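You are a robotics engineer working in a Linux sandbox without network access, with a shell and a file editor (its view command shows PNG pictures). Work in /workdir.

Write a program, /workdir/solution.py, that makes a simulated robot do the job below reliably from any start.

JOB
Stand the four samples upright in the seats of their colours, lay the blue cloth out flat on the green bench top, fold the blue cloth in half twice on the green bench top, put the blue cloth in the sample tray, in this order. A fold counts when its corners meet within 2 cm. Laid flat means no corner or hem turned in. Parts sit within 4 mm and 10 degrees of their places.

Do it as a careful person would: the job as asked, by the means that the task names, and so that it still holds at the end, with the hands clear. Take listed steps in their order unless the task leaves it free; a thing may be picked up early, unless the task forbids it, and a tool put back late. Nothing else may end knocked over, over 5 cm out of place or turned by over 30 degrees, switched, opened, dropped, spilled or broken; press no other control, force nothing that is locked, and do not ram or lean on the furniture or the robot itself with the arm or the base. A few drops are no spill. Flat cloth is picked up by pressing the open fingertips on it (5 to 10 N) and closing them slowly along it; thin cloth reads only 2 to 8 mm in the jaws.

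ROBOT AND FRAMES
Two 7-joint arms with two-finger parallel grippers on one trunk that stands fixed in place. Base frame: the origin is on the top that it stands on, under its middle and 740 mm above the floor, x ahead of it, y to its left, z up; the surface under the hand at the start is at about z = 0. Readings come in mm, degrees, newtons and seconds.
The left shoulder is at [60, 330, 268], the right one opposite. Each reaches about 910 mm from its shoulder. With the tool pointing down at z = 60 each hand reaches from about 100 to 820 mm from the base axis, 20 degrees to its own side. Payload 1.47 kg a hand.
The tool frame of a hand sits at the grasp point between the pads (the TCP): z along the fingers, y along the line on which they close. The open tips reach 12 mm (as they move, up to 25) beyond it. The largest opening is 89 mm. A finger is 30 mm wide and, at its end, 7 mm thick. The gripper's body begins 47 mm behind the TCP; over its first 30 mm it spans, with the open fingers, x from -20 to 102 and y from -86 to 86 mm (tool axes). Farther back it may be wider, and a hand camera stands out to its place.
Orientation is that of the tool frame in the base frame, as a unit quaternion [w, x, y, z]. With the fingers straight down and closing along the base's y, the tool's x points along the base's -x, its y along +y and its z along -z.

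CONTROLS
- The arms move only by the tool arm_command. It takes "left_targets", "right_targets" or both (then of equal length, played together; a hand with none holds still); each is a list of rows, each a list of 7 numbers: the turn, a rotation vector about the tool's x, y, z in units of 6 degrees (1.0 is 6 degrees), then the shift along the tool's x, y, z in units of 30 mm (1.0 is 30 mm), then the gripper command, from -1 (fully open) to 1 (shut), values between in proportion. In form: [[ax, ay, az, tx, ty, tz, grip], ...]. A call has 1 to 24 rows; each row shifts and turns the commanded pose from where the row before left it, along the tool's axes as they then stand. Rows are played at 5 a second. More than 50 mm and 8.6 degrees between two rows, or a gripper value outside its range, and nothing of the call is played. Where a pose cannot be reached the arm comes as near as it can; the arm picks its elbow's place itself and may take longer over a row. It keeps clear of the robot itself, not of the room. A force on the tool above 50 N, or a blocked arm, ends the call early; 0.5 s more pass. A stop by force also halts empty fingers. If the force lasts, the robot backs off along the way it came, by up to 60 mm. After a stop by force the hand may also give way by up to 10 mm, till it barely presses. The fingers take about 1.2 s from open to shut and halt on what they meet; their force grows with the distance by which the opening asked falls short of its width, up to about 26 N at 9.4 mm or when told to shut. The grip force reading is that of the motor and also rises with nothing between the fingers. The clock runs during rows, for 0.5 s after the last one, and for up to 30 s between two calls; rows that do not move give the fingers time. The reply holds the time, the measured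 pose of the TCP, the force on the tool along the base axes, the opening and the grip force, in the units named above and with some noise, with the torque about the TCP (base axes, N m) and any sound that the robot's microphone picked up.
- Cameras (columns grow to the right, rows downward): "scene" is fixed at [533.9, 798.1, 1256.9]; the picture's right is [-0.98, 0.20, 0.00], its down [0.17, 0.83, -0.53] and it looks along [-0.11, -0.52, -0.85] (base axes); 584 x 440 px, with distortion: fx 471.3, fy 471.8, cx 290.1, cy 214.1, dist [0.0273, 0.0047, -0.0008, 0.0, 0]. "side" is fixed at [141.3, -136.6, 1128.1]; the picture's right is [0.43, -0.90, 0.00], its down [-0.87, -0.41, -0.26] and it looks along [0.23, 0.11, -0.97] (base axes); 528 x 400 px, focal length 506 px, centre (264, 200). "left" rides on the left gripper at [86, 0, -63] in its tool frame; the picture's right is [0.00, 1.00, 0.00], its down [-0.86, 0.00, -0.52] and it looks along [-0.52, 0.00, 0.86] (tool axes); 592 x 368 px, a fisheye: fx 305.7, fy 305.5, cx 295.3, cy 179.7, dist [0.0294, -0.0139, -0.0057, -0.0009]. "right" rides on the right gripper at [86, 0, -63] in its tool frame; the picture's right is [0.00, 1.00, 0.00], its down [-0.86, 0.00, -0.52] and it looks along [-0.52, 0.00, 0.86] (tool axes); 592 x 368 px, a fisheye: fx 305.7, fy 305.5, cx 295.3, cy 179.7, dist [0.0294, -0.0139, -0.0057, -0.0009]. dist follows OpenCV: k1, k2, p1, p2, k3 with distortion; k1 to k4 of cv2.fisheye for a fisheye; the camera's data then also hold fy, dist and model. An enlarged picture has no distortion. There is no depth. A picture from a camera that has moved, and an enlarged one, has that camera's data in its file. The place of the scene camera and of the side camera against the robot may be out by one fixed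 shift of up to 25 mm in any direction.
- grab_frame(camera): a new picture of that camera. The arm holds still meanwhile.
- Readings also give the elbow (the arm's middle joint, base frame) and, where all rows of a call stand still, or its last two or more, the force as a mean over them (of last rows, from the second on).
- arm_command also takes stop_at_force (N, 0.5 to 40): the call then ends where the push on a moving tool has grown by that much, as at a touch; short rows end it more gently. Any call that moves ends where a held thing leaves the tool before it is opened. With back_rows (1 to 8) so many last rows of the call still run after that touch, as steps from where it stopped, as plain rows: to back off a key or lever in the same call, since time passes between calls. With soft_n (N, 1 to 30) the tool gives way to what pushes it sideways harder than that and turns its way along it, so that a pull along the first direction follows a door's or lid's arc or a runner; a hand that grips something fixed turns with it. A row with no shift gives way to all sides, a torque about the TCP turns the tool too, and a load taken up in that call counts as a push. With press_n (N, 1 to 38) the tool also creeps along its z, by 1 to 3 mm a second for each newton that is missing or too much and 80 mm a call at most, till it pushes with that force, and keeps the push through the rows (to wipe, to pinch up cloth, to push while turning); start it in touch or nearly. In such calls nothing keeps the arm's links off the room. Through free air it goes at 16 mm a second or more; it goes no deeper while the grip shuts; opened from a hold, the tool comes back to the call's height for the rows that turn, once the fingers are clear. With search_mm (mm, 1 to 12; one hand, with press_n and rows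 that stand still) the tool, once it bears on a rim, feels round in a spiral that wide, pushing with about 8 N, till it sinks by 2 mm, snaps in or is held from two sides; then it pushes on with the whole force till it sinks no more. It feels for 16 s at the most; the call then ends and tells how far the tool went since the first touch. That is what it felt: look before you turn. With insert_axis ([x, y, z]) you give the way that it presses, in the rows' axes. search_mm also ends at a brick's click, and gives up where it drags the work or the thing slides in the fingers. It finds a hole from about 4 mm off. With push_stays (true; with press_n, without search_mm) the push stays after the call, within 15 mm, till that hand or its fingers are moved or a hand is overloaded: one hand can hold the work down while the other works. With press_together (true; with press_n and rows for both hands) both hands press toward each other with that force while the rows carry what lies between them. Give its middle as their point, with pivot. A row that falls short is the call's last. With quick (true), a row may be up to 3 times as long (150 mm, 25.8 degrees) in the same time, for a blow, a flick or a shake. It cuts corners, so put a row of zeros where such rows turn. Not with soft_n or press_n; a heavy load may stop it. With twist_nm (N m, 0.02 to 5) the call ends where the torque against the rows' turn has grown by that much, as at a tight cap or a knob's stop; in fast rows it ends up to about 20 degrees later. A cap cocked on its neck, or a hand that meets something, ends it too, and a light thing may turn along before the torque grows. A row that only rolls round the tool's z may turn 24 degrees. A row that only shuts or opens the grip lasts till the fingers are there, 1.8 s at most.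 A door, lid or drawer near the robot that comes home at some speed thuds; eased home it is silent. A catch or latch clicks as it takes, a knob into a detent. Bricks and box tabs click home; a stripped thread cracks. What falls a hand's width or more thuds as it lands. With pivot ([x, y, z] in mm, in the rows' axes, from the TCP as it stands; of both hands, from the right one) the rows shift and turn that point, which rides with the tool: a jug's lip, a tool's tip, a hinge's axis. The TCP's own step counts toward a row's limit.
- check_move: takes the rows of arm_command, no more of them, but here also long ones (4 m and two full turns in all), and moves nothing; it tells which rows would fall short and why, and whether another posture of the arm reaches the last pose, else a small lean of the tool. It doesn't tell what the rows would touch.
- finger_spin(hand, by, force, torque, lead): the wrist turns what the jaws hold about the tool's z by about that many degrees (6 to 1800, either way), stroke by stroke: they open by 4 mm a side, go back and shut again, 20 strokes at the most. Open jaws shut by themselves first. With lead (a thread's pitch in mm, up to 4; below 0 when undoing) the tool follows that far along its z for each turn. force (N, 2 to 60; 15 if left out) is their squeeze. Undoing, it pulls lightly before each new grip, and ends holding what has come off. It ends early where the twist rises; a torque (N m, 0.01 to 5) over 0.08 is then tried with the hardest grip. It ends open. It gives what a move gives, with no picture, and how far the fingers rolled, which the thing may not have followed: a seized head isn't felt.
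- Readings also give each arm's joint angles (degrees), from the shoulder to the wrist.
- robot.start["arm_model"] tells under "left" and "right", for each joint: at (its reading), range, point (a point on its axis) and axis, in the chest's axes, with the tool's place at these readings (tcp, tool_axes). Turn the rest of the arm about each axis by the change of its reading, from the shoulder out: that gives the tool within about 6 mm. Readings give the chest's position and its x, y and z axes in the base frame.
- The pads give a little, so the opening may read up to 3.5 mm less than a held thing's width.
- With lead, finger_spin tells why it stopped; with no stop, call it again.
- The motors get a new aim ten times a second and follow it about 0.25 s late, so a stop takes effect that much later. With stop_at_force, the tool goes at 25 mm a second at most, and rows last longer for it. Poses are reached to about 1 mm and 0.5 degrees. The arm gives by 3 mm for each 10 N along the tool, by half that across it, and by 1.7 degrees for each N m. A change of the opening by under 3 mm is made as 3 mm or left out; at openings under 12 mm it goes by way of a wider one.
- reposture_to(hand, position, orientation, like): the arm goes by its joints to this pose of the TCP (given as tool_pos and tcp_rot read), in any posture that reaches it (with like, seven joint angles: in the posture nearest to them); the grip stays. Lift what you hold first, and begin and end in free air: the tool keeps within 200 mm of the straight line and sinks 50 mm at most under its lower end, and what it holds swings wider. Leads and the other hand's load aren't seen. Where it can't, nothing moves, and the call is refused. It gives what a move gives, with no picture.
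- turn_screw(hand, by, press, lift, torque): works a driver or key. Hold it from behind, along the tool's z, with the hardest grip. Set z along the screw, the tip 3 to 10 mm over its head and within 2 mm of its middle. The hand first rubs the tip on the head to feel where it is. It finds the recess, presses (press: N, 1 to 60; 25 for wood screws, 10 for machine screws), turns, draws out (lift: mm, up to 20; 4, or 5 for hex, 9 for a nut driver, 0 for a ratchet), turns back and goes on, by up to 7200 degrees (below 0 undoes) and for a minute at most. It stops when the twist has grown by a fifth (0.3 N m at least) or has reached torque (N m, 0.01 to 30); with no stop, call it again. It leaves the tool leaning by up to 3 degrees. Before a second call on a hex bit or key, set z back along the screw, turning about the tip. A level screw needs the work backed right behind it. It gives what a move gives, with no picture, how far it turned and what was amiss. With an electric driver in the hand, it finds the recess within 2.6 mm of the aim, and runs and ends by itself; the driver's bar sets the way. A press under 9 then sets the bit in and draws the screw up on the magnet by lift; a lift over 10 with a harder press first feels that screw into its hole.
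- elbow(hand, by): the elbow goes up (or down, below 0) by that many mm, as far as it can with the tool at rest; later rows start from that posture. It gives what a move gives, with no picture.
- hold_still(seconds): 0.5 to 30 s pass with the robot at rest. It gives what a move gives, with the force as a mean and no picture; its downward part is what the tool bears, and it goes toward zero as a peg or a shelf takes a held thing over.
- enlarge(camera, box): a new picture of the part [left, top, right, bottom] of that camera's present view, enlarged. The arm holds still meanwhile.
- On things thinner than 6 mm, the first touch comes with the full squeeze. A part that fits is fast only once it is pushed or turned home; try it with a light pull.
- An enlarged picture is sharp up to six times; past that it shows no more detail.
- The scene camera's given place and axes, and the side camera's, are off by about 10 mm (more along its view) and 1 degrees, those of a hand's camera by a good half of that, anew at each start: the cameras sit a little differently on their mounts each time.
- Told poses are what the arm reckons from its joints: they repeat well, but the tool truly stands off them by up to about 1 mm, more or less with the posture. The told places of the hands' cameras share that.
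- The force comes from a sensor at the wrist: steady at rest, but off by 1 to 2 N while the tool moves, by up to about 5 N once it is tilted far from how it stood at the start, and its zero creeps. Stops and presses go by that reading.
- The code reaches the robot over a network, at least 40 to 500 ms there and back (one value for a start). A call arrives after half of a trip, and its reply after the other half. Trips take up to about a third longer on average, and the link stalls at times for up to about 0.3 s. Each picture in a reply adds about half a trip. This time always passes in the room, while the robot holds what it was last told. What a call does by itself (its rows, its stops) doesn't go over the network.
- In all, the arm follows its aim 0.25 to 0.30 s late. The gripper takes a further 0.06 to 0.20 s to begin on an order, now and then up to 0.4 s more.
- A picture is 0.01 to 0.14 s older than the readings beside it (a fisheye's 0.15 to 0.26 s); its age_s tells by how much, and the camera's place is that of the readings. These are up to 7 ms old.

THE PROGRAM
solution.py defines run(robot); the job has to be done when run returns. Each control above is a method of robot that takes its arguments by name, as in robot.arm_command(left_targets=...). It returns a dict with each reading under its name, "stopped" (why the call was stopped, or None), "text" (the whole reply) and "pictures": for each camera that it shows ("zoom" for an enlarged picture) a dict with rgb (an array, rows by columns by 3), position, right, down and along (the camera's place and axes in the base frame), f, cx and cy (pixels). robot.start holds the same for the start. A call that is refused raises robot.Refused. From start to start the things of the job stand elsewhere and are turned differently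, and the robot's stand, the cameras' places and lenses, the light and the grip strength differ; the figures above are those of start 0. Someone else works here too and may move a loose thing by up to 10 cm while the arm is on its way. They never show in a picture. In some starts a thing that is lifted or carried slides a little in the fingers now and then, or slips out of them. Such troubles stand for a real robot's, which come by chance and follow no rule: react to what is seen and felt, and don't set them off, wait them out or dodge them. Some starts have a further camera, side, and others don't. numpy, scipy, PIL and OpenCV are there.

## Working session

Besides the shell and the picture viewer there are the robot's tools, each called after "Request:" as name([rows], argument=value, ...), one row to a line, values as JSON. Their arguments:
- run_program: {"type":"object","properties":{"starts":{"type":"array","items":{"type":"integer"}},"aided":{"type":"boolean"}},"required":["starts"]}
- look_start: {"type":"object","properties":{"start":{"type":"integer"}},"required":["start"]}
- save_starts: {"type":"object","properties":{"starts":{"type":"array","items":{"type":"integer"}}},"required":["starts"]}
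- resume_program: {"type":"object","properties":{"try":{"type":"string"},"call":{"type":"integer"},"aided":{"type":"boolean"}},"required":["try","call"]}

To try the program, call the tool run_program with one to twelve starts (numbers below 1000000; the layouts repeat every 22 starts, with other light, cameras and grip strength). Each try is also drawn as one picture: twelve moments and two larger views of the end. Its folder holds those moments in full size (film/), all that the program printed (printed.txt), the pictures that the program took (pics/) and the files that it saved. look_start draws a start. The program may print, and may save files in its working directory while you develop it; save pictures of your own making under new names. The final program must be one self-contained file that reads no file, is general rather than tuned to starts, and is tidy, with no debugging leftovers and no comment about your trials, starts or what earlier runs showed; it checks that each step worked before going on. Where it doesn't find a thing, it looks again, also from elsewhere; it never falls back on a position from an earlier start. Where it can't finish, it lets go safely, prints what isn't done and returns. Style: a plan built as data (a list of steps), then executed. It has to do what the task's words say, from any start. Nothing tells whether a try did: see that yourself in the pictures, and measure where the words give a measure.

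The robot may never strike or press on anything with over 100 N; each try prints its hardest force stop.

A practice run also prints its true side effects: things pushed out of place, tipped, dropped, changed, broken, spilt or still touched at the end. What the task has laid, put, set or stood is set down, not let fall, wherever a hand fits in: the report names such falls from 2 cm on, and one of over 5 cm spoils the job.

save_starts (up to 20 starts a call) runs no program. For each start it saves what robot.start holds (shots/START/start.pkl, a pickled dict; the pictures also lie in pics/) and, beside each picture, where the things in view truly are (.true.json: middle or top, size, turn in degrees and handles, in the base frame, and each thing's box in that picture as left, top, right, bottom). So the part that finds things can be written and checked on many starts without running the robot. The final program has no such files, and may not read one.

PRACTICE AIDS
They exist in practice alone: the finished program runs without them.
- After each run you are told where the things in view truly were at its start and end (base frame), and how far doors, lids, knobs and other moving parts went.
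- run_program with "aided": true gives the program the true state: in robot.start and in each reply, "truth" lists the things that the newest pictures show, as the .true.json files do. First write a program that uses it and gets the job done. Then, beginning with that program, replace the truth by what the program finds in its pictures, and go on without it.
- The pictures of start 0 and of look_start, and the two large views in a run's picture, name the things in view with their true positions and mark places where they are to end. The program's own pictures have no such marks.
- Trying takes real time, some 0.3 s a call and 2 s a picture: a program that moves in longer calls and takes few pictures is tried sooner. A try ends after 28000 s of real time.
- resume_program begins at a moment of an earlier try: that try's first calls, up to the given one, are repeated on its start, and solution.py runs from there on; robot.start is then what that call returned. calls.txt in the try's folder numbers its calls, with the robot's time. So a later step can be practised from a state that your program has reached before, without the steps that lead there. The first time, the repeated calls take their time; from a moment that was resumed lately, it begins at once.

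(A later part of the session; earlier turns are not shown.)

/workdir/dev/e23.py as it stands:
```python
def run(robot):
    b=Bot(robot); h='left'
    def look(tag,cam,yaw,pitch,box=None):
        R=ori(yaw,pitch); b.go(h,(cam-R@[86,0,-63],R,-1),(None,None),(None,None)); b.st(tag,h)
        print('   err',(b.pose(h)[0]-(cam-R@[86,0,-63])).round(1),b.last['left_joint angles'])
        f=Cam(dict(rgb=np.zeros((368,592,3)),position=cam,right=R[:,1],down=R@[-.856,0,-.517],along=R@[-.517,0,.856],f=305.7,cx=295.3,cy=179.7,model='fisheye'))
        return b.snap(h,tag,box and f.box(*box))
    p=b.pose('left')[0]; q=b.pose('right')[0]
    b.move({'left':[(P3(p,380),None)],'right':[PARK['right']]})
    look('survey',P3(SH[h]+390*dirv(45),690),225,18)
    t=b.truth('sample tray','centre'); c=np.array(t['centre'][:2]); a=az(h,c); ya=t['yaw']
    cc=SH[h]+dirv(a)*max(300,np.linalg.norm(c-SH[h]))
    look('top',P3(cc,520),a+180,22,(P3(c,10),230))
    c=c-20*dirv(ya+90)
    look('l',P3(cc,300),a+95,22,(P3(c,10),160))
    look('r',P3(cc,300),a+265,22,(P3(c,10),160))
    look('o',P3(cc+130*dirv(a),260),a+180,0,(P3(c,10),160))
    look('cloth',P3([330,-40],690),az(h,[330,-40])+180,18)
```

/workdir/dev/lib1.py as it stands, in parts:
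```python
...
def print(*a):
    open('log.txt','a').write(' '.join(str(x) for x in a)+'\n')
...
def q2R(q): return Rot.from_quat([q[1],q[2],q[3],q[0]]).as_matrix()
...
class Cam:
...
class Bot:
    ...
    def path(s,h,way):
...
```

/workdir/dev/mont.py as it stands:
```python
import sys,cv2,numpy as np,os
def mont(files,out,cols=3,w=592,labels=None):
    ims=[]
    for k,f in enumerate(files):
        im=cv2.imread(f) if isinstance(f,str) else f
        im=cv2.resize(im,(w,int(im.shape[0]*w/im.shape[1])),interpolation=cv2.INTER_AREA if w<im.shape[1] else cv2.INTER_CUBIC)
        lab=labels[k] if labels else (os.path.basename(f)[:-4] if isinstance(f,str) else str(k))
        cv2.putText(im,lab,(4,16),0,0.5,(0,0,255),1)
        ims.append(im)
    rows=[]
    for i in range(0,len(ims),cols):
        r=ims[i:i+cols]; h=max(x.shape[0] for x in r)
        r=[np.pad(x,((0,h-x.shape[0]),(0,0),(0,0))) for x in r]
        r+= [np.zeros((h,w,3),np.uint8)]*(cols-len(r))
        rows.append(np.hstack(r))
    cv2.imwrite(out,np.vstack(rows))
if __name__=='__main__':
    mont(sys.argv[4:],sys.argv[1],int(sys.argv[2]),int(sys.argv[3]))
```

View /workdir/v/m.png

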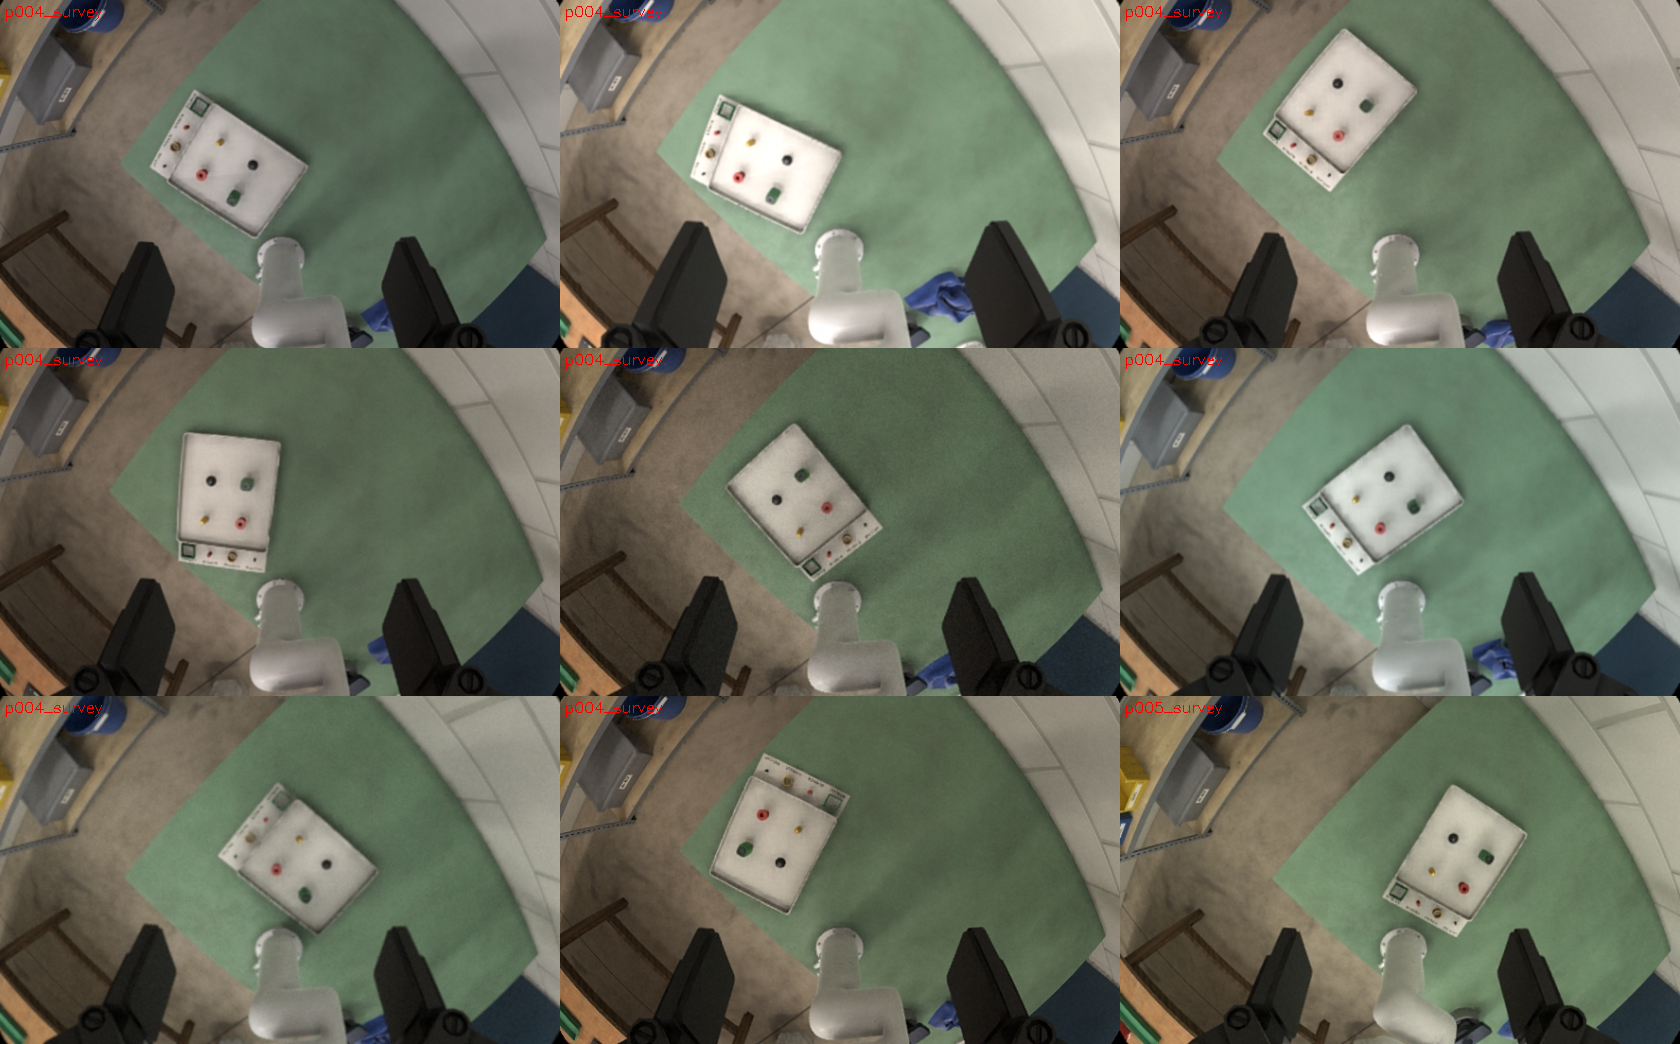

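```bash
cd /workdir && sed -i "s/t=b.truth('sample tray','centre'); c=np.array(t\['centre'\]\[:2\]); a=az(h,c); ya=t\['yaw'\]/t=b.truth('sample tray','top'); ya=t['yaw']; c=np.array(t['top'][:2])-30*dirv(ya+90); a=az(h,c)/" dev/e23.py && cat dev/lib1.py dev/e23.py > solution.py && tail -12 solution.py; python - <<'E'
import json,glob
for s in range(22):
    f=glob.glob(f'shots/{s}/pics/*scene.true.json')[0]
    T=json.load(open(f))['things']
    print(s,[(t.get('top') or t['centre'],t['yaw']) for t in T if t['name']=='sample tray'],[(t['yaw']) for t in T if t['name']=='green handle'])
E
```

```text
        return b.snap(h,tag,box and f.box(*box))
    p=b.pose('left')[0]; q=b.pose('right')[0]
    b.move({'left':[(P3(p,380),None)],'right':[PARK['right']]})
    look('survey',P3(SH[h]+390*dirv(45),690),225,18)
    t=b.truth('sample tray','top'); ya=t['yaw']; c=np.array(t['top'][:2])-30*dirv(ya+90); a=az(h,c)
    cc=SH[h]+dirv(a)*max(300,np.linalg.norm(c-SH[h]))
    look('top',P3(cc,520),a+180,22,(P3(c,10),230))
    c=c-20*dirv(ya+90)
    look('l',P3(cc,300),a+95,22,(P3(c,10),160))
    look('r',P3(cc,300),a+265,22,(P3(c,10),160))
    look('o',P3(cc+130*dirv(a),260),a+180,0,(P3(c,10),160))
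    look('cloth',P3([330,-40],690),az(h,[330,-40])+180,18)
0 [([352.0, 393.0, 4.0], -18.0), ([343.0, 365.0, 14.0], -18.0)] [-18.0]
1 [([151.0, 572.0, 4.0], -170.0), ([146.0, 602.0, 14.0], -170.0)] [-170.0]
2 [([133.0, 635.0, 4.0], 38.0), ([152.0, 611.0, 14.0], 38.0)] [38.0]
3 [([95.0, 599.0, 4.0], -161.0), ([85.0, 627.0, 14.0], -161.0)] [-161.0]
4 [([257.0, 700.0, 4.0], -87.0), ([227.0, 698.0, 14.0], -87.0)] [-87.0]
5 [([228.0, 629.0, 4.0], -19.0), ([218.0, 601.0, 14.0], -19.0)] [-19.0]
6 [([172.0, 625.0, 4.0], -52.0), ([148.0, 607.0, 14.0], -52.0)] [-52.0]
7 [([187.0, 601.0, 4.0], -5.0), ([184.0, 571.0, 14.0], -5.0)] [-5.0]
8 [([258.0, 541.0, 4.0], 97.0), ([288.0, 545.0, 14.0], 97.0)] [97.0]
9 [([245.0, 548.0, 4.0], -99.0), ([215.0, 553.0, 14.0], -99.0)] [-99.0]
10 [([341.0, 505.0, 4.0], -86.0), ([311.0, 503.0, 14.0], -86.0)] [-86.0]
11 [([266.0, 434.0, 4.0], -175.0), ([263.0, 464.0, 14.0], -175.0)] [-175.0]
12 [([166.0, 589.0, 4.0], 150.0), ([181.0, 615.0, 14.0], 150.0)] [150.0]
13 [([337.0, 525.0, 4.0], -149.0), ([321.0, 551.0, 14.0], -149.0)] [-149.0]
14 [([300.0, 571.0, 4.0], 24.0), ([312.0, 544.0, 14.0], 24.0)] [24.0]
15 [([309.0, 437.0, 4.0], 34.0), ([326.0, 412.0, 14.0], 34.0)] [34.0]
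16 [([135.0, 643.0, 4.0], 107.0), ([164.0, 652.0, 14.0], 107.0)] [107.0]
17 [([372.0, 458.0, 4.0], -75.0), ([343.0, 450.0, 14.0], -75.0)] [-75.0]
18 [([215.0, 615.0, 4.0], -8.0), ([211.0, 585.0, 14.0], -8.0)] [-8.0]
19 [([244.0, 571.0, 4.0], 140.0), ([263.0, 594.0, 14.0], 140.0)] [140.0]
20 [([344.0, 411.0, 4.0], -76.0), ([315.0, 404.0, 14.0], -76.0)] [-76.0]
21 [([298.0, 432.0, 4.0], 135.0), ([319.0, 453.0, 14.0], 135.0)] [135.0]
```

Request:
run_program(starts=[7], aided=true)

```text
start 7: the program ran to its end; ended at 35 s after 15 calls; force stops 0; side effects: none; picture: runs/032_start7/film.png
truly, at the start (base frame, mm): green handle middle [239.0, 626.0, 30.0], turned -5.0 degrees; red runner middle [226.0, 532.0, 20.0], turned -5.0 degrees; brass ferrule middle [136.0, 535.0, 27.0], turned -5.0 degrees; black end cap middle [149.0, 629.0, 16.0], turned -5.0 degrees; blue cloth middle [164.0, -154.0, 19.0], its own corners [[159.0, -167.0, 1.0], [194.0, -268.0, 13.0], [179.0, -233.0, 1.0], [24.0, -58.0, 1.0]], 29% lying open; green bench top top [345.0, 195.0, 0.0], turned -90.0 degrees; sample tray top [187.0, 601.0, 4.0], turned -5.0 degrees; sample tray middle [184.0, 571.0, 14.0], turned -5.0 degrees
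truly, at the end (base frame, mm): green handle middle [239.0, 626.0, 30.0], turned -5.0 degrees; red runner middle [226.0, 532.0, 20.0], turned -5.0 degrees; brass ferrule middle [136.0, 535.0, 27.0], turned -5.0 degrees; black end cap middle [149.0, 629.0, 16.0], turned -5.0 degrees; blue cloth middle [164.0, -154.0, 19.0], its own corners [[159.0, -167.0, 1.0], [194.0, -268.0, 13.0], [179.0, -233.0, 1.0], [24.0, -58.0, 1.0]], 29% lying open; green bench top top [345.0, 195.0, 0.0], turned -90.0 degrees; sample tray top [187.0, 601.0, 4.0], turned -5.0 degrees
```

Request:
run_program(starts=[1,3,4,6,9,11,16,20,30], aided=true)

```text
start 1: the program ran to its end; ended at 35 s after 15 calls; force stops 0; side effects: none; picture: runs/033_start1/film.png
truly, at the start (base frame, mm): green handle middle [107.0, 534.0, 30.0], turned -170.0 degrees; red runner middle [96.0, 629.0, 20.0], turned -171.0 degrees; brass ferrule middle [184.0, 648.0, 27.0], turned -170.0 degrees; black end cap middle [195.0, 554.0, 16.0], turned -170.0 degrees; blue cloth middle [177.0, -124.0, 20.0], its own corners [[197.0, -102.0, 3.0], [241.0, -237.0, 3.0], [203.0, -192.0, 41.0], [73.0, 0.0, 1.0]], 28% lying open; green bench top top [345.0, 195.0, 0.0], turned -90.0 degrees; sample tray top [151.0, 572.0, 4.0], turned -170.0 degrees; sample tray middle [146.0, 602.0, 14.0], turned -170.0 degrees
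truly, at the end (base frame, mm): green handle middle [107.0, 534.0, 30.0], turned -170.0 degrees; red runner middle [96.0, 629.0, 20.0], turned -171.0 degrees; brass ferrule middle [184.0, 648.0, 27.0], turned -170.0 degrees; black end cap middle [195.0, 554.0, 16.0], turned -170.0 degrees; blue cloth middle [177.0, -124.0, 20.0], its own corners [[197.0, -102.0, 3.0], [241.0, -237.0, 3.0], [203.0, -192.0, 41.0], [73.0, 0.0, 1.0]], 28% lying open; green bench top top [345.0, 195.0, 0.0], turned -90.0 degrees; sample tray top [151.0, 572.0, 4.0], turned -170.0 degrees

start 3: the program ran to its end; ended at 34 s after 15 calls; force stops 0; side effects: none; picture: runs/033_start3/film.png
truly, at the start (base frame, mm): green handle middle [58.0, 554.0, 30.0], turned -161.0 degrees; red runner middle [31.0, 646.0, 20.0], turned -161.0 degrees; brass ferrule middle [114.0, 680.0, 27.0], turned -161.0 degrees; black end cap middle [141.0, 589.0, 16.0], turned -161.0 degrees; blue cloth middle [171.0, -41.0, 23.0], its own corners [[192.0, -47.0, 9.0], [187.0, -146.0, 29.0], [211.0, -95.0, 53.0], [71.0, 73.0, 2.0]], 23% lying open; green bench top top [295.0, 245.0, 0.0], turned -90.0 degrees; sample tray top [95.0, 599.0, 4.0], turned -161.0 degrees; sample tray middle [85.0, 627.0, 14.0], turned -161.0 degrees
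truly, at the end (base frame, mm): green handle middle [58.0, 554.0, 30.0], turned -161.0 degrees; red runner middle [31.0, 646.0, 20.0], turned -161.0 degrees; brass ferrule middle [114.0, 680.0, 27.0], turned -161.0 degrees; black end cap middle [141.0, 589.0, 16.0], turned -161.0 degrees; blue cloth middle [171.0, -41.0, 23.0], its own corners [[192.0, -47.0, 9.0], [187.0, -146.0, 29.0], [211.0, -95.0, 53.0], [71.0, 73.0, 2.0]], 23% lying open; green bench top top [295.0, 245.0, 0.0], turned -90.0 degrees; sample tray top [95.0, 599.0, 4.0], turned -161.0 degrees

start 4: the program ran to its end; ended at 39 s after 15 calls; force stops 0; side effects: none; picture: runs/033_start4/film.png
truly, at the start (base frame, mm): green handle middle [290.0, 652.0, 30.0], turned -87.0 degrees; red runner middle [195.0, 651.0, 20.0], turned -87.0 degrees; brass ferrule middle [184.0, 741.0, 27.0], turned -87.0 degrees; black end cap middle [280.0, 741.0, 16.0], turned -87.0 degrees; blue cloth middle [133.0, -165.0, 22.0], its own corners [[142.0, -166.0, 1.0], [189.0, -252.0, 28.0], [119.0, -257.0, 1.0], [19.0, -88.0, 1.0]], 26% lying open; green bench top top [295.0, 245.0, 0.0], turned -90.0 degrees; sample tray top [257.0, 700.0, 4.0], turned -87.0 degrees; sample tray middle [227.0, 698.0, 14.0], turned -87.0 degrees
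truly, at the end (base frame, mm): green handle middle [290.0, 652.0, 30.0], turned -87.0 degrees; red runner middle [195.0, 651.0, 20.0], turned -87.0 degrees; brass ferrule middle [184.0, 741.0, 27.0], turned -87.0 degrees; black end cap middle [280.0, 741.0, 16.0], turned -87.0 degrees; blue cloth middle [133.0, -165.0, 22.0], its own corners [[142.0, -166.0, 1.0], [189.0, -252.0, 28.0], [119.0, -257.0, 1.0], [19.0, -88.0, 1.0]], 26% lying open; green bench top top [295.0, 245.0, 0.0], turned -90.0 degrees; sample tray top [257.0, 700.0, 4.0], turned -87.0 degrees

start 6: the program ran to its end; ended at 33 s after 15 calls; force stops 0; side effects: none; picture: runs/033_start6/film.png
truly, at the start (base frame, mm): green handle middle [226.0, 604.0, 30.0], turned -52.0 degrees; red runner middle [148.0, 550.0, 20.0], turned -53.0 degrees; brass ferrule middle [89.0, 618.0, 27.0], turned -52.0 degrees; black end cap middle [167.0, 672.0, 16.0], turned -52.0 degrees; blue cloth middle [216.0, -97.0, 24.0], its own corners [[213.0, -100.0, 3.0], [248.0, -190.0, 25.0], [156.0, -162.0, 3.0], [126.0, 23.0, 2.0]], 23% lying open; green bench top top [345.0, 245.0, 0.0], turned -90.0 degrees; sample tray top [172.0, 625.0, 4.0], turned -52.0 degrees; sample tray middle [148.0, 607.0, 14.0], turned -52.0 degrees
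truly, at the end (base frame, mm): green handle middle [226.0, 604.0, 30.0], turned -52.0 degrees; red runner middle [148.0, 550.0, 20.0], turned -53.0 degrees; brass ferrule middle [89.0, 618.0, 27.0], turned -52.0 degrees; black end cap middle [167.0, 672.0, 16.0], turned -52.0 degrees; blue cloth middle [216.0, -97.0, 24.0], its own corners [[213.0, -100.0, 3.0], [248.0, -190.0, 25.0], [156.0, -162.0, 3.0], [126.0, 23.0, 2.0]], 23% lying open; green bench top top [345.0, 245.0, 0.0], turned -90.0 degrees; sample tray top [172.0, 625.0, 4.0], turned -52.0 degrees

start 9: the program ran to its end; ended at 32 s after 15 calls; force stops 0; side effects: none; picture: runs/033_start9/film.png
truly, at the start (base frame, mm): green handle middle [267.0, 494.0, 30.0], turned -99.0 degrees; red runner middle [174.0, 514.0, 20.0], turned -99.0 degrees; brass ferrule middle [183.0, 604.0, 27.0], turned -99.0 degrees; black end cap middle [276.0, 584.0, 16.0], turned -99.0 degrees; blue cloth middle [137.0, -79.0, 24.0], its own corners [[156.0, -78.0, 1.0], [148.0, -187.0, 31.0], [162.0, -126.0, 59.0], [86.0, 54.0, 2.0]], 21% lying open; green bench top top [295.0, 245.0, 0.0], turned -90.0 degrees; sample tray top [245.0, 548.0, 4.0], turned -99.0 degrees; sample tray middle [215.0, 553.0, 14.0], turned -99.0 degrees
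truly, at the end (base frame, mm): green handle middle [267.0, 494.0, 30.0], turned -99.0 degrees; red runner middle [174.0, 514.0, 20.0], turned -99.0 degrees; brass ferrule middle [183.0, 604.0, 27.0], turned -99.0 degrees; black end cap middle [276.0, 584.0, 16.0], turned -99.0 degrees; blue cloth middle [137.0, -79.0, 24.0], its own corners [[156.0, -78.0, 1.0], [148.0, -187.0, 31.0], [162.0, -126.0, 59.0], [86.0, 54.0, 2.0]], 21% lying open; green bench top top [295.0, 245.0, 0.0], turned -90.0 degrees; sample tray top [245.0, 548.0, 4.0], turned -99.0 degrees

start 11: the program ran to its end; ended at 32 s after 15 calls; force stops 0; side effects: none; picture: runs/033_start11/film.png
truly, at the start (base frame, mm): green handle middle [219.0, 400.0, 30.0], turned -175.0 degrees; red runner middle [215.0, 495.0, 20.0], turned -175.0 degrees; brass ferrule middle [304.0, 508.0, 27.0], turned -175.0 degrees; black end cap middle [308.0, 413.0, 16.0], turned -175.0 degrees; blue cloth middle [58.0, -173.0, 23.0], its own corners [[52.0, -179.0, 1.0], [114.0, -257.0, 28.0], [100.0, -235.0, 47.0], [-75.0, -101.0, 1.0]], 24% lying open; green bench top top [295.0, 145.0, 0.0], turned -90.0 degrees; sample tray top [266.0, 434.0, 4.0], turned -175.0 degrees; sample tray middle [263.0, 464.0, 14.0], turned -175.0 degrees
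truly, at the end (base frame, mm): green handle middle [219.0, 400.0, 30.0], turned -175.0 degrees; red runner middle [215.0, 495.0, 20.0], turned -175.0 degrees; brass ferrule middle [304.0, 508.0, 27.0], turned -175.0 degrees; black end cap middle [308.0, 413.0, 16.0], turned -175.0 degrees; blue cloth middle [58.0, -173.0, 23.0], its own corners [[52.0, -179.0, 1.0], [114.0, -257.0, 28.0], [100.0, -235.0, 47.0], [-75.0, -101.0, 1.0]], 24% lying open; green bench top top [295.0, 145.0, 0.0], turned -90.0 degrees; sample tray top [266.0, 434.0, 4.0], turned -175.0 degrees

start 16: the program ran to its end; ended at 35 s after 15 calls; force stops 0; side effects: none; picture: runs/033_start16/film.png
truly, at the start (base frame, mm): green handle middle [92.0, 682.0, 30.0], turned 107.0 degrees; red runner middle [184.0, 705.0, 20.0], turned 107.0 degrees; brass ferrule middle [215.0, 621.0, 27.0], turned 107.0 degrees; black end cap middle [123.0, 597.0, 16.0], turned 107.0 degrees; blue cloth middle [183.0, -162.0, 22.0], its own corners [[167.0, -187.0, 1.0], [266.0, -264.0, 14.0], [246.0, -202.0, 54.0], [48.0, -87.0, 2.0]], 22% lying open; green bench top top [345.0, 195.0, 0.0], turned -90.0 degrees; sample tray top [135.0, 643.0, 4.0], turned 107.0 degrees; sample tray middle [164.0, 652.0, 14.0], turned 107.0 degrees
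truly, at the end (base frame, mm): green handle middle [92.0, 682.0, 30.0], turned 107.0 degrees; red runner middle [184.0, 705.0, 20.0], turned 107.0 degrees; brass ferrule middle [215.0, 621.0, 27.0], turned 107.0 degrees; black end cap middle [123.0, 597.0, 16.0], turned 107.0 degrees; blue cloth middle [183.0, -162.0, 22.0], its own corners [[167.0, -187.0, 1.0], [266.0, -264.0, 14.0], [246.0, -202.0, 54.0], [48.0, -87.0, 2.0]], 22% lying open; green bench top top [345.0, 195.0, 0.0], turned -90.0 degrees; sample tray top [135.0, 643.0, 4.0], turned 107.0 degrees

start 20: the program ran to its end; ended at 40 s after 16 calls; force stops 0; side effects: none; picture: runs/033_start20/film.png
truly, at the start (base frame, mm): green handle middle [385.0, 370.0, 30.0], turned -76.0 degrees; red runner middle [292.0, 351.0, 20.0], turned -76.0 degrees; brass ferrule middle [265.0, 437.0, 27.0], turned -76.0 degrees; black end cap middle [358.0, 456.0, 16.0], turned -76.0 degrees; blue cloth middle [174.0, -207.0, 25.0], its own corners [[166.0, -215.0, 1.0], [244.0, -291.0, 18.0], [228.0, -221.0, 85.0], [31.0, -154.0, 1.0]], 22% lying open; green bench top top [345.0, 95.0, 0.0], turned -90.0 degrees; sample tray top [344.0, 411.0, 4.0], turned -76.0 degrees; sample tray middle [315.0, 404.0, 14.0], turned -76.0 degrees
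truly, at the end (base frame, mm): green handle middle [385.0, 370.0, 30.0], turned -76.0 degrees; red runner middle [292.0, 351.0, 20.0], turned -76.0 degrees; brass ferrule middle [265.0, 437.0, 27.0], turned -76.0 degrees; black end cap middle [358.0, 456.0, 16.0], turned -76.0 degrees; blue cloth middle [174.0, -207.0, 25.0], its own corners [[166.0, -215.0, 1.0], [244.0, -291.0, 18.0], [228.0, -221.0, 85.0], [31.0, -154.0, 1.0]], 22% lying open; green bench top top [345.0, 95.0, 0.0], turned -90.0 degrees; sample tray top [344.0, 411.0, 4.0], turned -76.0 degrees

start 30: the program ran to its end; ended at 38 s after 15 calls; force stops 0; side effects: none; picture: runs/033_start30/film.png
truly, at the start (base frame, mm): green handle middle [222.0, 587.0, 30.0], turned 97.0 degrees; red runner middle [317.0, 594.0, 20.0], turned 97.0 degrees; brass ferrule middle [333.0, 505.0, 27.0], turned 97.0 degrees; black end cap middle [238.0, 498.0, 16.0], turned 97.0 degrees; blue cloth middle [176.0, -153.0, 23.0], its own corners [[178.0, -164.0, 1.0], [222.0, -289.0, 3.0], [211.0, -192.0, 66.0], [114.0, -47.0, 1.0]], 23% lying open; green bench top top [345.0, 95.0, 0.0], turned -90.0 degrees; sample tray top [258.0, 541.0, 4.0], turned 97.0 degrees; sample tray middle [288.0, 545.0, 14.0], turned 97.0 degrees
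truly, at the end (base frame, mm): green handle middle [222.0, 587.0, 30.0], turned 97.0 degrees; red runner middle [317.0, 594.0, 20.0], turned 97.0 degrees; brass ferrule middle [333.0, 505.0, 27.0], turned 97.0 degrees; black end cap middle [238.0, 498.0, 16.0], turned 97.0 degrees; blue cloth middle [176.0, -153.0, 23.0], its own corners [[178.0, -164.0, 1.0], [222.0, -289.0, 3.0], [211.0, -192.0, 66.0], [114.0, -47.0, 1.0]], 23% lying open; green bench top top [345.0, 95.0, 0.0], turned -90.0 degrees; sample tray top [258.0, 541.0, 4.0], turned 97.0 degrees
```

```bash
cd /workdir && cat runs/032_start7/log.txt | cut -c1-150; python dev/mont.py v/m.png 3 560 runs/032_start7/p*.png
```

```text
#3 survey t 11.4 real 15 ([292, 561, 604], [0.0, -0.2, 0.0], 88.8) ([[159, -167, 1], [194, -268, 13], [179, -233, 1], [24, -58, 1]], 0.29, 53.0)
   err [-0.  -0.6  0.8] [-51.2, -21.9, 3.4, 77.6, 2.3, 106.5, -1.9]
#5 top t 13.8 real 20 ([172, 548, 429], [0.1, 0.1, 0.0], 88.8) ([[159, -167, 1], [194, -268, 13], [179, -233, 1], [24, -58, 1]], 0.29, 53.0)
   err [-0.1  1.3 -0.5] [-59.9, -59.8, -1.1, 134.0, -1.8, 83.7, 1.6]
#7 l t 18.2 real 26 ([146, 618, 209], [0.2, -0.2, -0.2], 88.8) ([[159, -167, 1], [194, -268, 13], [179, -233, 1], [24, -58, 1]], 0.29, 53.0)
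   err [ 0.3  0.4 -0.2] [-26.9, -48.6, -53.6, 147.1, -16.0, 67.9, -84.6]
#10 r t 25.6 real 37 ([245, 566, 209], [0.0, -0.2, -0.4], 88.8) ([[159, -167, 1], [194, -268, 13], [179, -233, 1], [24, -58, 1]], 0.29, 53.0)
   err [ 0.3 -0.3 -0.6] [-64.2, -30.2, 24.5, 147.3, -10.2, 66.7, 109.0]
#12 o t 29.7 real 44 ([218, 636, 198], [0.5, -0.2, 0.2], 88.8) ([[159, -167, 1], [194, -268, 13], [179, -233, 1], [24, -58, 1]], 0.29, 53.0)
   err [-0.   0.3  1. ] [-51.3, -23.0, -10.8, 144.2, -4.7, 58.5, 4.2]
#14 cloth t 34.6 real 51 ([292, 9, 601], [0.5, -0.1, -0.3], 88.8) ([[159, -167, 1], [194, -268, 13], [179, -233, 1], [24, -58, 1]], 0.29, 53.0)
   err [-0.9 -1.1 -2.4] [-11.8, -17.0, 44.1, 67.3, 19.1, 107.2, -13.1]
```

View /workdir/v/m.png

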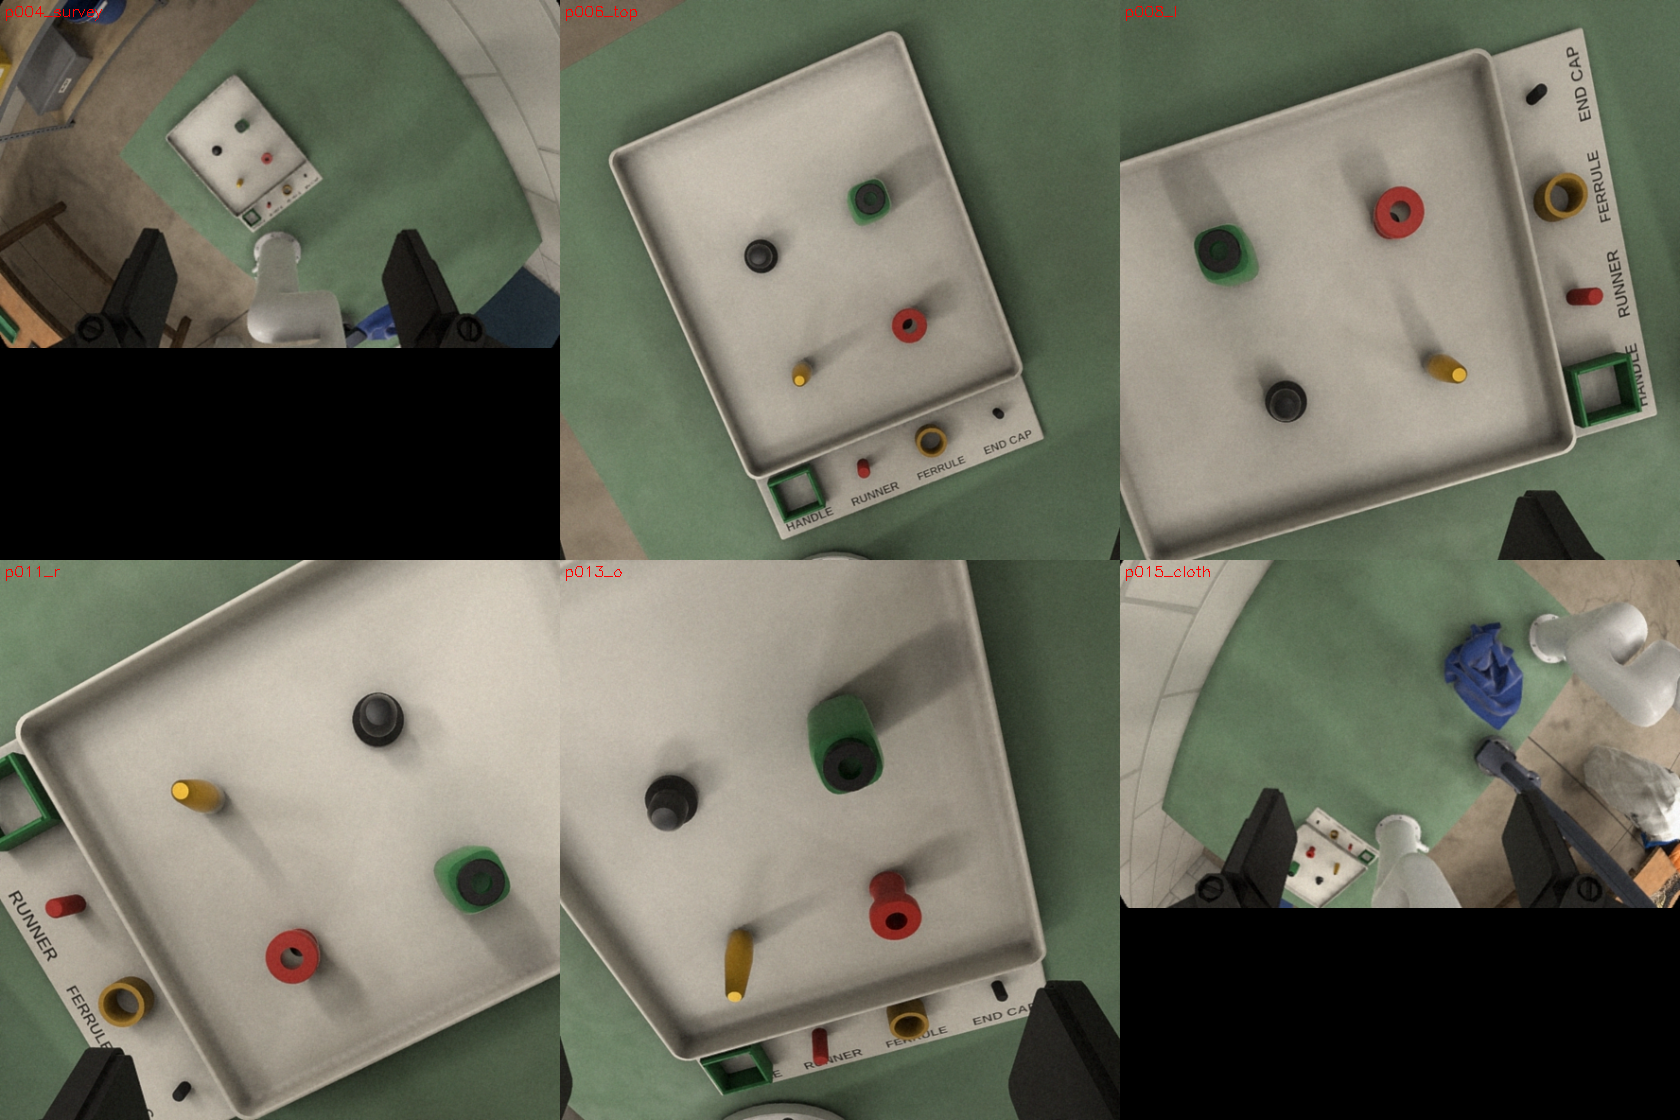

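```bash
cd /workdir && python dev/mont.py v/m.png 3 560 $(for s in 1 3 4 6 9 11 16 20 30; do ls runs/033_start$s/p*_top.png; done)
```

```text
(no output)
```

View /workdir/v/m.png

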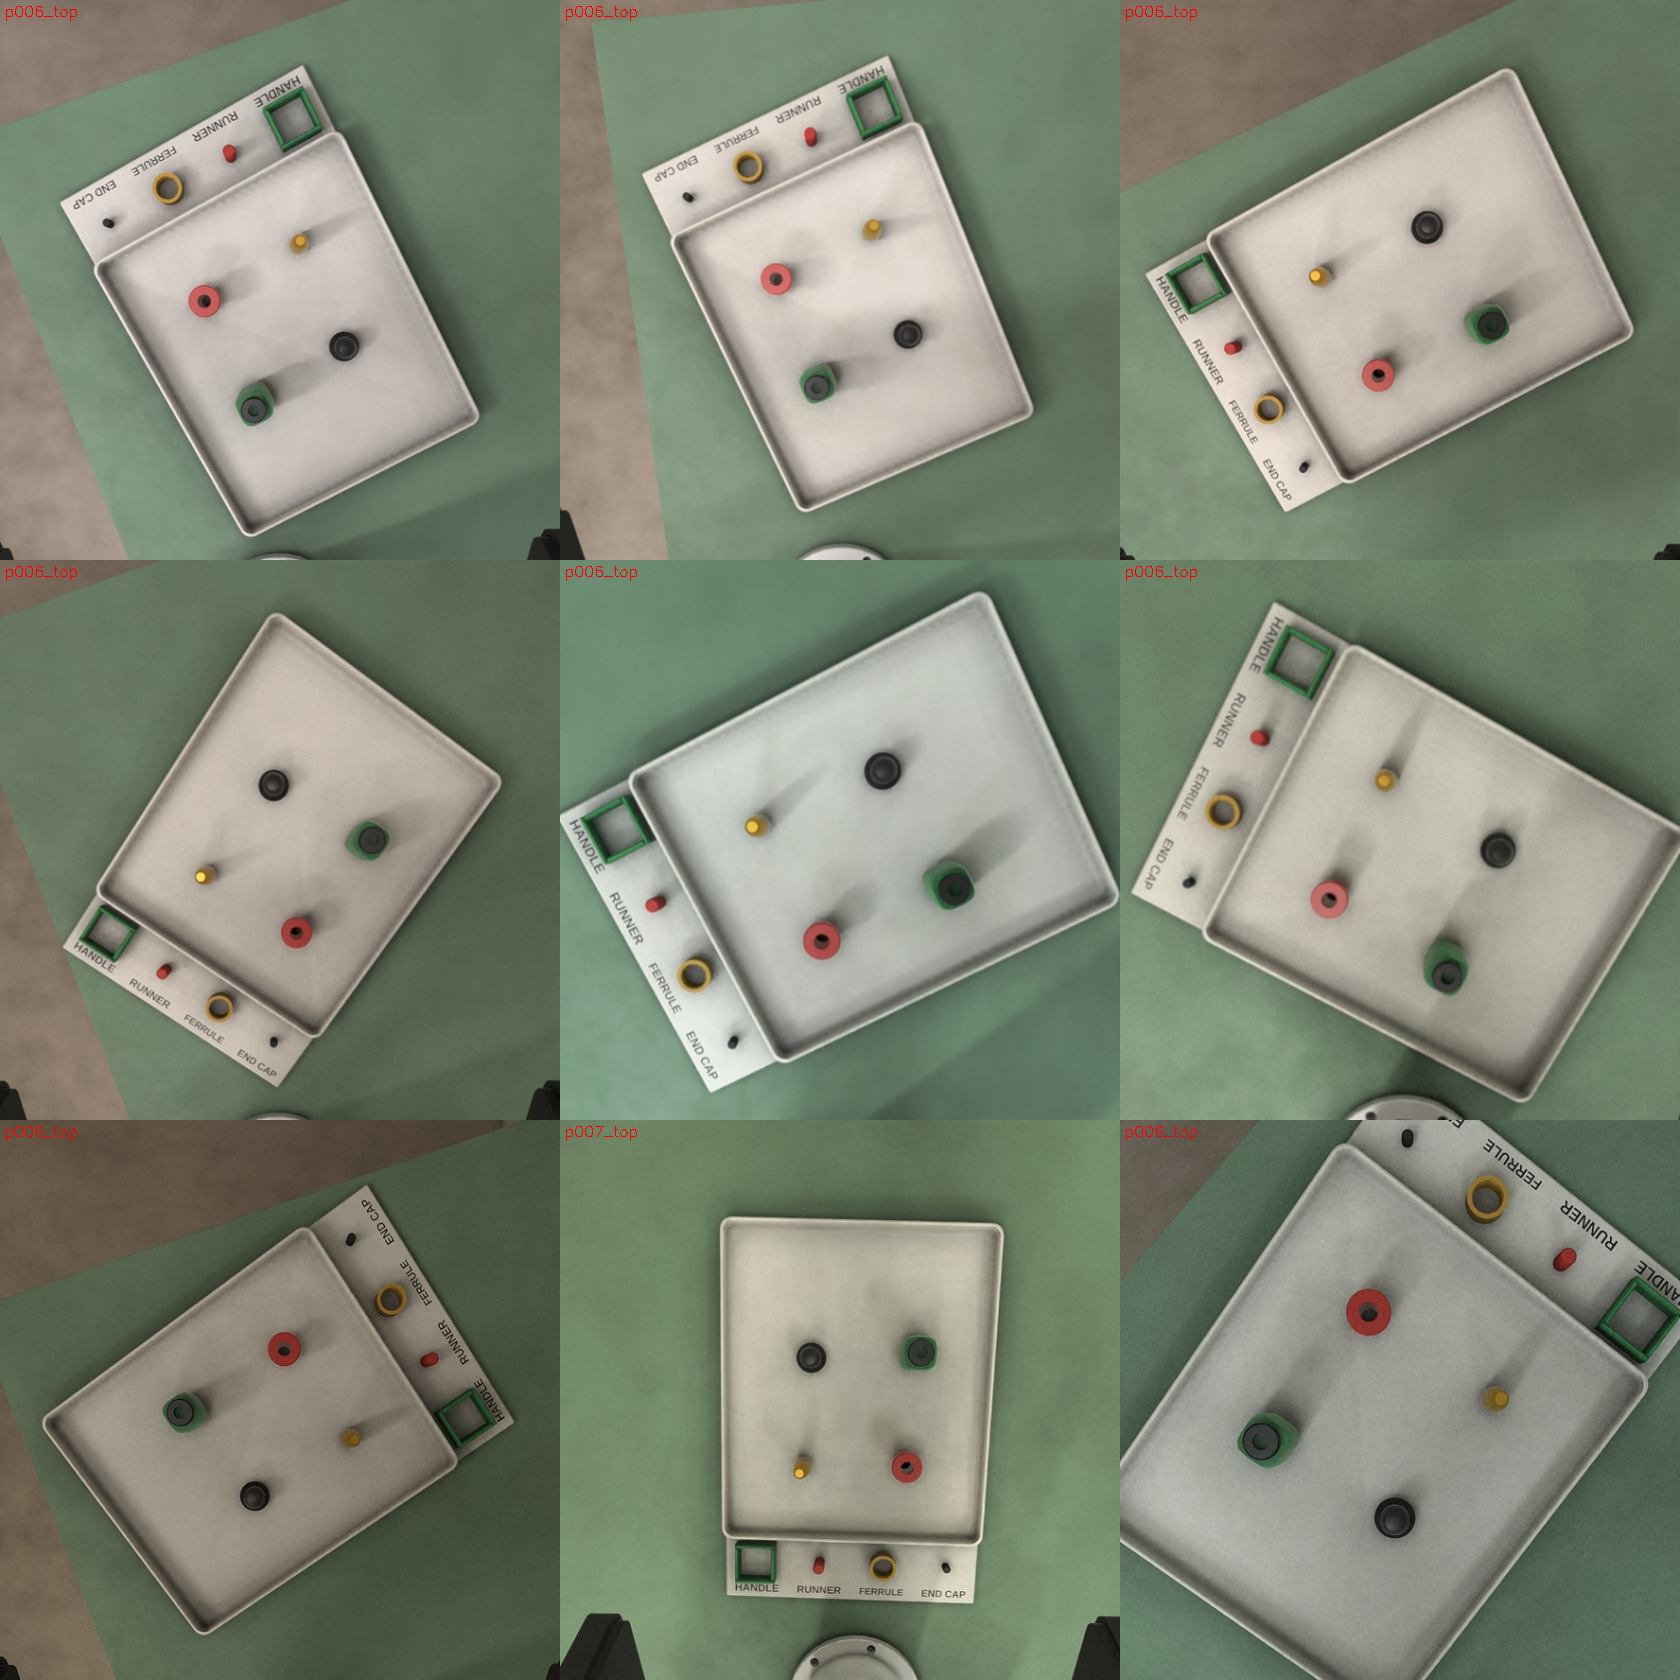

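```bash
cd /workdir && python - <<'E'
import sys; sys.path.insert(0,'dev')
from lib1 import *
import builtins; print=builtins.print
for s in range(0,40,2):
    S_=pickle.load(open(f'shots/{s}/start.pkl','rb')); p=S_['pictures']['left']; R=q2R(S_['left_tcp_rot']); c=Cam(p)
    print(s,p['rgb'].shape,p['f'],p['cx'],p['cy'],p.get('model'),p.get('dist'),((c.p-S_['left_tool_pos'])@R).round(1),(c.R[:,2]@R).round(3),S_['pictures']['right']['f'])
for s in (1,9,30):
  d=pickle.load(open(f'runs/033_start{s}/top.pkl','rb'))['pic']; print({k:(v if k!='rgb' else v.shape) for k,v in d.items()})
E
grep enlarge runs/033_start30/calls.txt | head -3; ls runs/029_start0/*.png; python dev/mont.py v/m.png 4 420 runs/029_start0/p*_c[0-3].png runs/029_start0/p*_d[0-3].png
```

```text
0 (368, 592, 3) 305.7 295.3 179.7 fisheye [ 0.0294 -0.0139 -0.0057 -0.0009] [ 86.2  -0.1 -62.2] [-0.517 -0.001  0.856] 305.7
2 (368, 592, 3) 305.7 295.3 179.7 fisheye [ 0.0294 -0.0139 -0.0057 -0.0009] [ 86.5  -0.1 -62.4] [-0.517  0.001  0.856] 305.7
4 (368, 592, 3) 305.7 295.3 179.7 fisheye [ 0.0294 -0.0139 -0.0057 -0.0009] [ 86.4  -0.3 -61.8] [-0.517 -0.001  0.856] 305.7
6 (368, 592, 3) 305.7 295.3 179.7 fisheye [ 0.0294 -0.0139 -0.0057 -0.0009] [ 86.5   0.  -62.4] [-0.517 -0.     0.856] 305.7
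8 (368, 592, 3) 305.7 295.3 179.7 fisheye [ 0.0294 -0.0139 -0.0057 -0.0009] [ 86.4  -0.1 -62.2] [-0.518 -0.001  0.856] 305.7
10 (368, 592, 3) 305.7 295.3 179.7 fisheye [ 0.0294 -0.0139 -0.0057 -0.0009] [ 85.4   0.1 -62.2] [-0.517  0.003  0.856] 305.7
12 (368, 592, 3) 305.7 295.3 179.7 fisheye [ 0.0294 -0.0139 -0.0057 -0.0009] [ 86.2   0.2 -61.9] [-0.516 -0.001  0.856] 305.7
14 (368, 592, 3) 305.7 295.3 179.7 fisheye [ 0.0294 -0.0139 -0.0057 -0.0009] [ 86.2  -0.3 -62.3] [-0.519 -0.     0.855] 305.7
16 (368, 592, 3) 305.7 295.3 179.7 fisheye [ 0.0294 -0.0139 -0.0057 -0.0009] [ 86.3   0.1 -61.8] [-0.517  0.     0.856] 305.7
18 (368, 592, 3) 305.7 295.3 179.7 fisheye [ 0.0294 -0.0139 -0.0057 -0.0009] [ 86.4  -0.1 -62. ] [-0.518  0.     0.856] 305.7
20 (368, 592, 3) 305.7 295.3 179.7 fisheye [ 0.0294 -0.0139 -0.0057 -0.0009] [ 85.4  -0.1 -60.6] [-0.517  0.001  0.856] 305.7
22 (368, 592, 3) 305.7 295.3 179.7 fisheye [ 0.0294 -0.0139 -0.0057 -0.0009] [ 86.1   0.1 -61.9] [-0.517 -0.     0.856] 305.7
24 (368, 592, 3) 305.7 295.3 179.7 fisheye [ 0.0294 -0.0139 -0.0057 -0.0009] [ 86.    0.1 -62.6] [-0.518  0.002  0.856] 305.7
26 (368, 592, 3) 305.7 295.3 179.7 fisheye [ 0.0294 -0.0139 -0.0057 -0.0009] [ 86.2   0.1 -61.8] [-0.518 -0.002  0.855] 305.7
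28 (368, 592, 3) 305.7 295.3 179.7 fisheye [ 0.0294 -0.0139 -0.0057 -0.0009] [ 86.5   0.2 -61.9] [-0.517 -0.001  0.856] 305.7
30 (368, 592, 3) 305.7 295.3 179.7 fisheye [ 0.0294 -0.0139 -0.0057 -0.0009] [ 86.1  -0.3 -62.3] [-0.518  0.001  0.856] 305.7
32 (368, 592, 3) 305.7 295.3 179.7 fisheye [ 0.0294 -0.0139 -0.0057 -0.0009] [ 86.   -0.  -62.2] [-0.518 -0.     0.856] 305.7
34 (368, 592, 3) 305.7 295.3 179.7 fisheye [ 0.0294 -0.0139 -0.0057 -0.0009] [ 86.2  -0.6 -62.3] [-0.518  0.002  0.855] 305.7
36 (368, 592, 3) 305.7 295.3 179.7 fisheye [ 0.0294 -0.0139 -0.0057 -0.0009] [ 86.6  -0.1 -62. ] [-0.518  0.002  0.855] 305.7
38 (368, 592, 3) 305.7 295.3 179.7 fisheye [ 0.0294 -0.0139 -0.0057 -0.0009] [ 86.4   0.1 -62.1] [-0.518  0.     0.856] 305.7
{'position': array([150.1, 616.1, 517.9]), 'right': array([ 0.9544, -0.2987,  0.0031]), 'down': array([-0.2955, -0.9425,  0.1567]), 'along': array([-0.0439, -0.1505, -0.9876]), 'f': 623.9, 'cx': 293.8, 'cy': 401.9, 'age_s': 0.243, 'rgb': (592, 592, 3)}
{'position': array([231.5, 576.7, 518.7]), 'right': array([ 0.8183, -0.5747,  0.0031]), 'down': array([-0.5675, -0.8072,  0.1626]), 'along': array([-0.0909, -0.1348, -0.9867]), 'f': 765.0, 'cx': 290.7, 'cy': 395.3, 'age_s': 0.237, 'rgb': (592, 592, 3)}
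{'position': array([288.2, 545.5, 518.9]), 'right': array([ 0.6857, -0.7279,  0.0045]), 'down': array([-0.719 , -0.6765,  0.1594]), 'along': array([-0.113 , -0.1125, -0.9872]), 'f': 864.4, 'cx': 301.8, 'cy': 450.3, 'age_s': 0.186, 'rgb': (592, 592, 3)}
6 15.1 s enlarge
8 19.7 s enlarge
11 27.7 s enlarge
runs/029_start0/film.png
runs/029_start0/p002_a.png
runs/029_start0/p003_a0.png
runs/029_start0/p005_b.png
runs/029_start0/p006_b0.png
runs/029_start0/p007_b1.png
runs/029_start0/p008_b2.png
runs/029_start0/p009_b3.png
runs/029_start0/p010_b4.png
runs/029_start0/p012_c.png
runs/029_start0/p013_c0.png
runs/029_start0/p014_c1.png
runs/029_start0/p015_c2.png
runs/029_start0/p016_c3.png
runs/029_start0/p019_d.png
runs/029_start0/p020_d0.png
runs/029_start0/p021_d1.png
runs/029_start0/p022_d2.png
runs/029_start0/p023_d3.png
```

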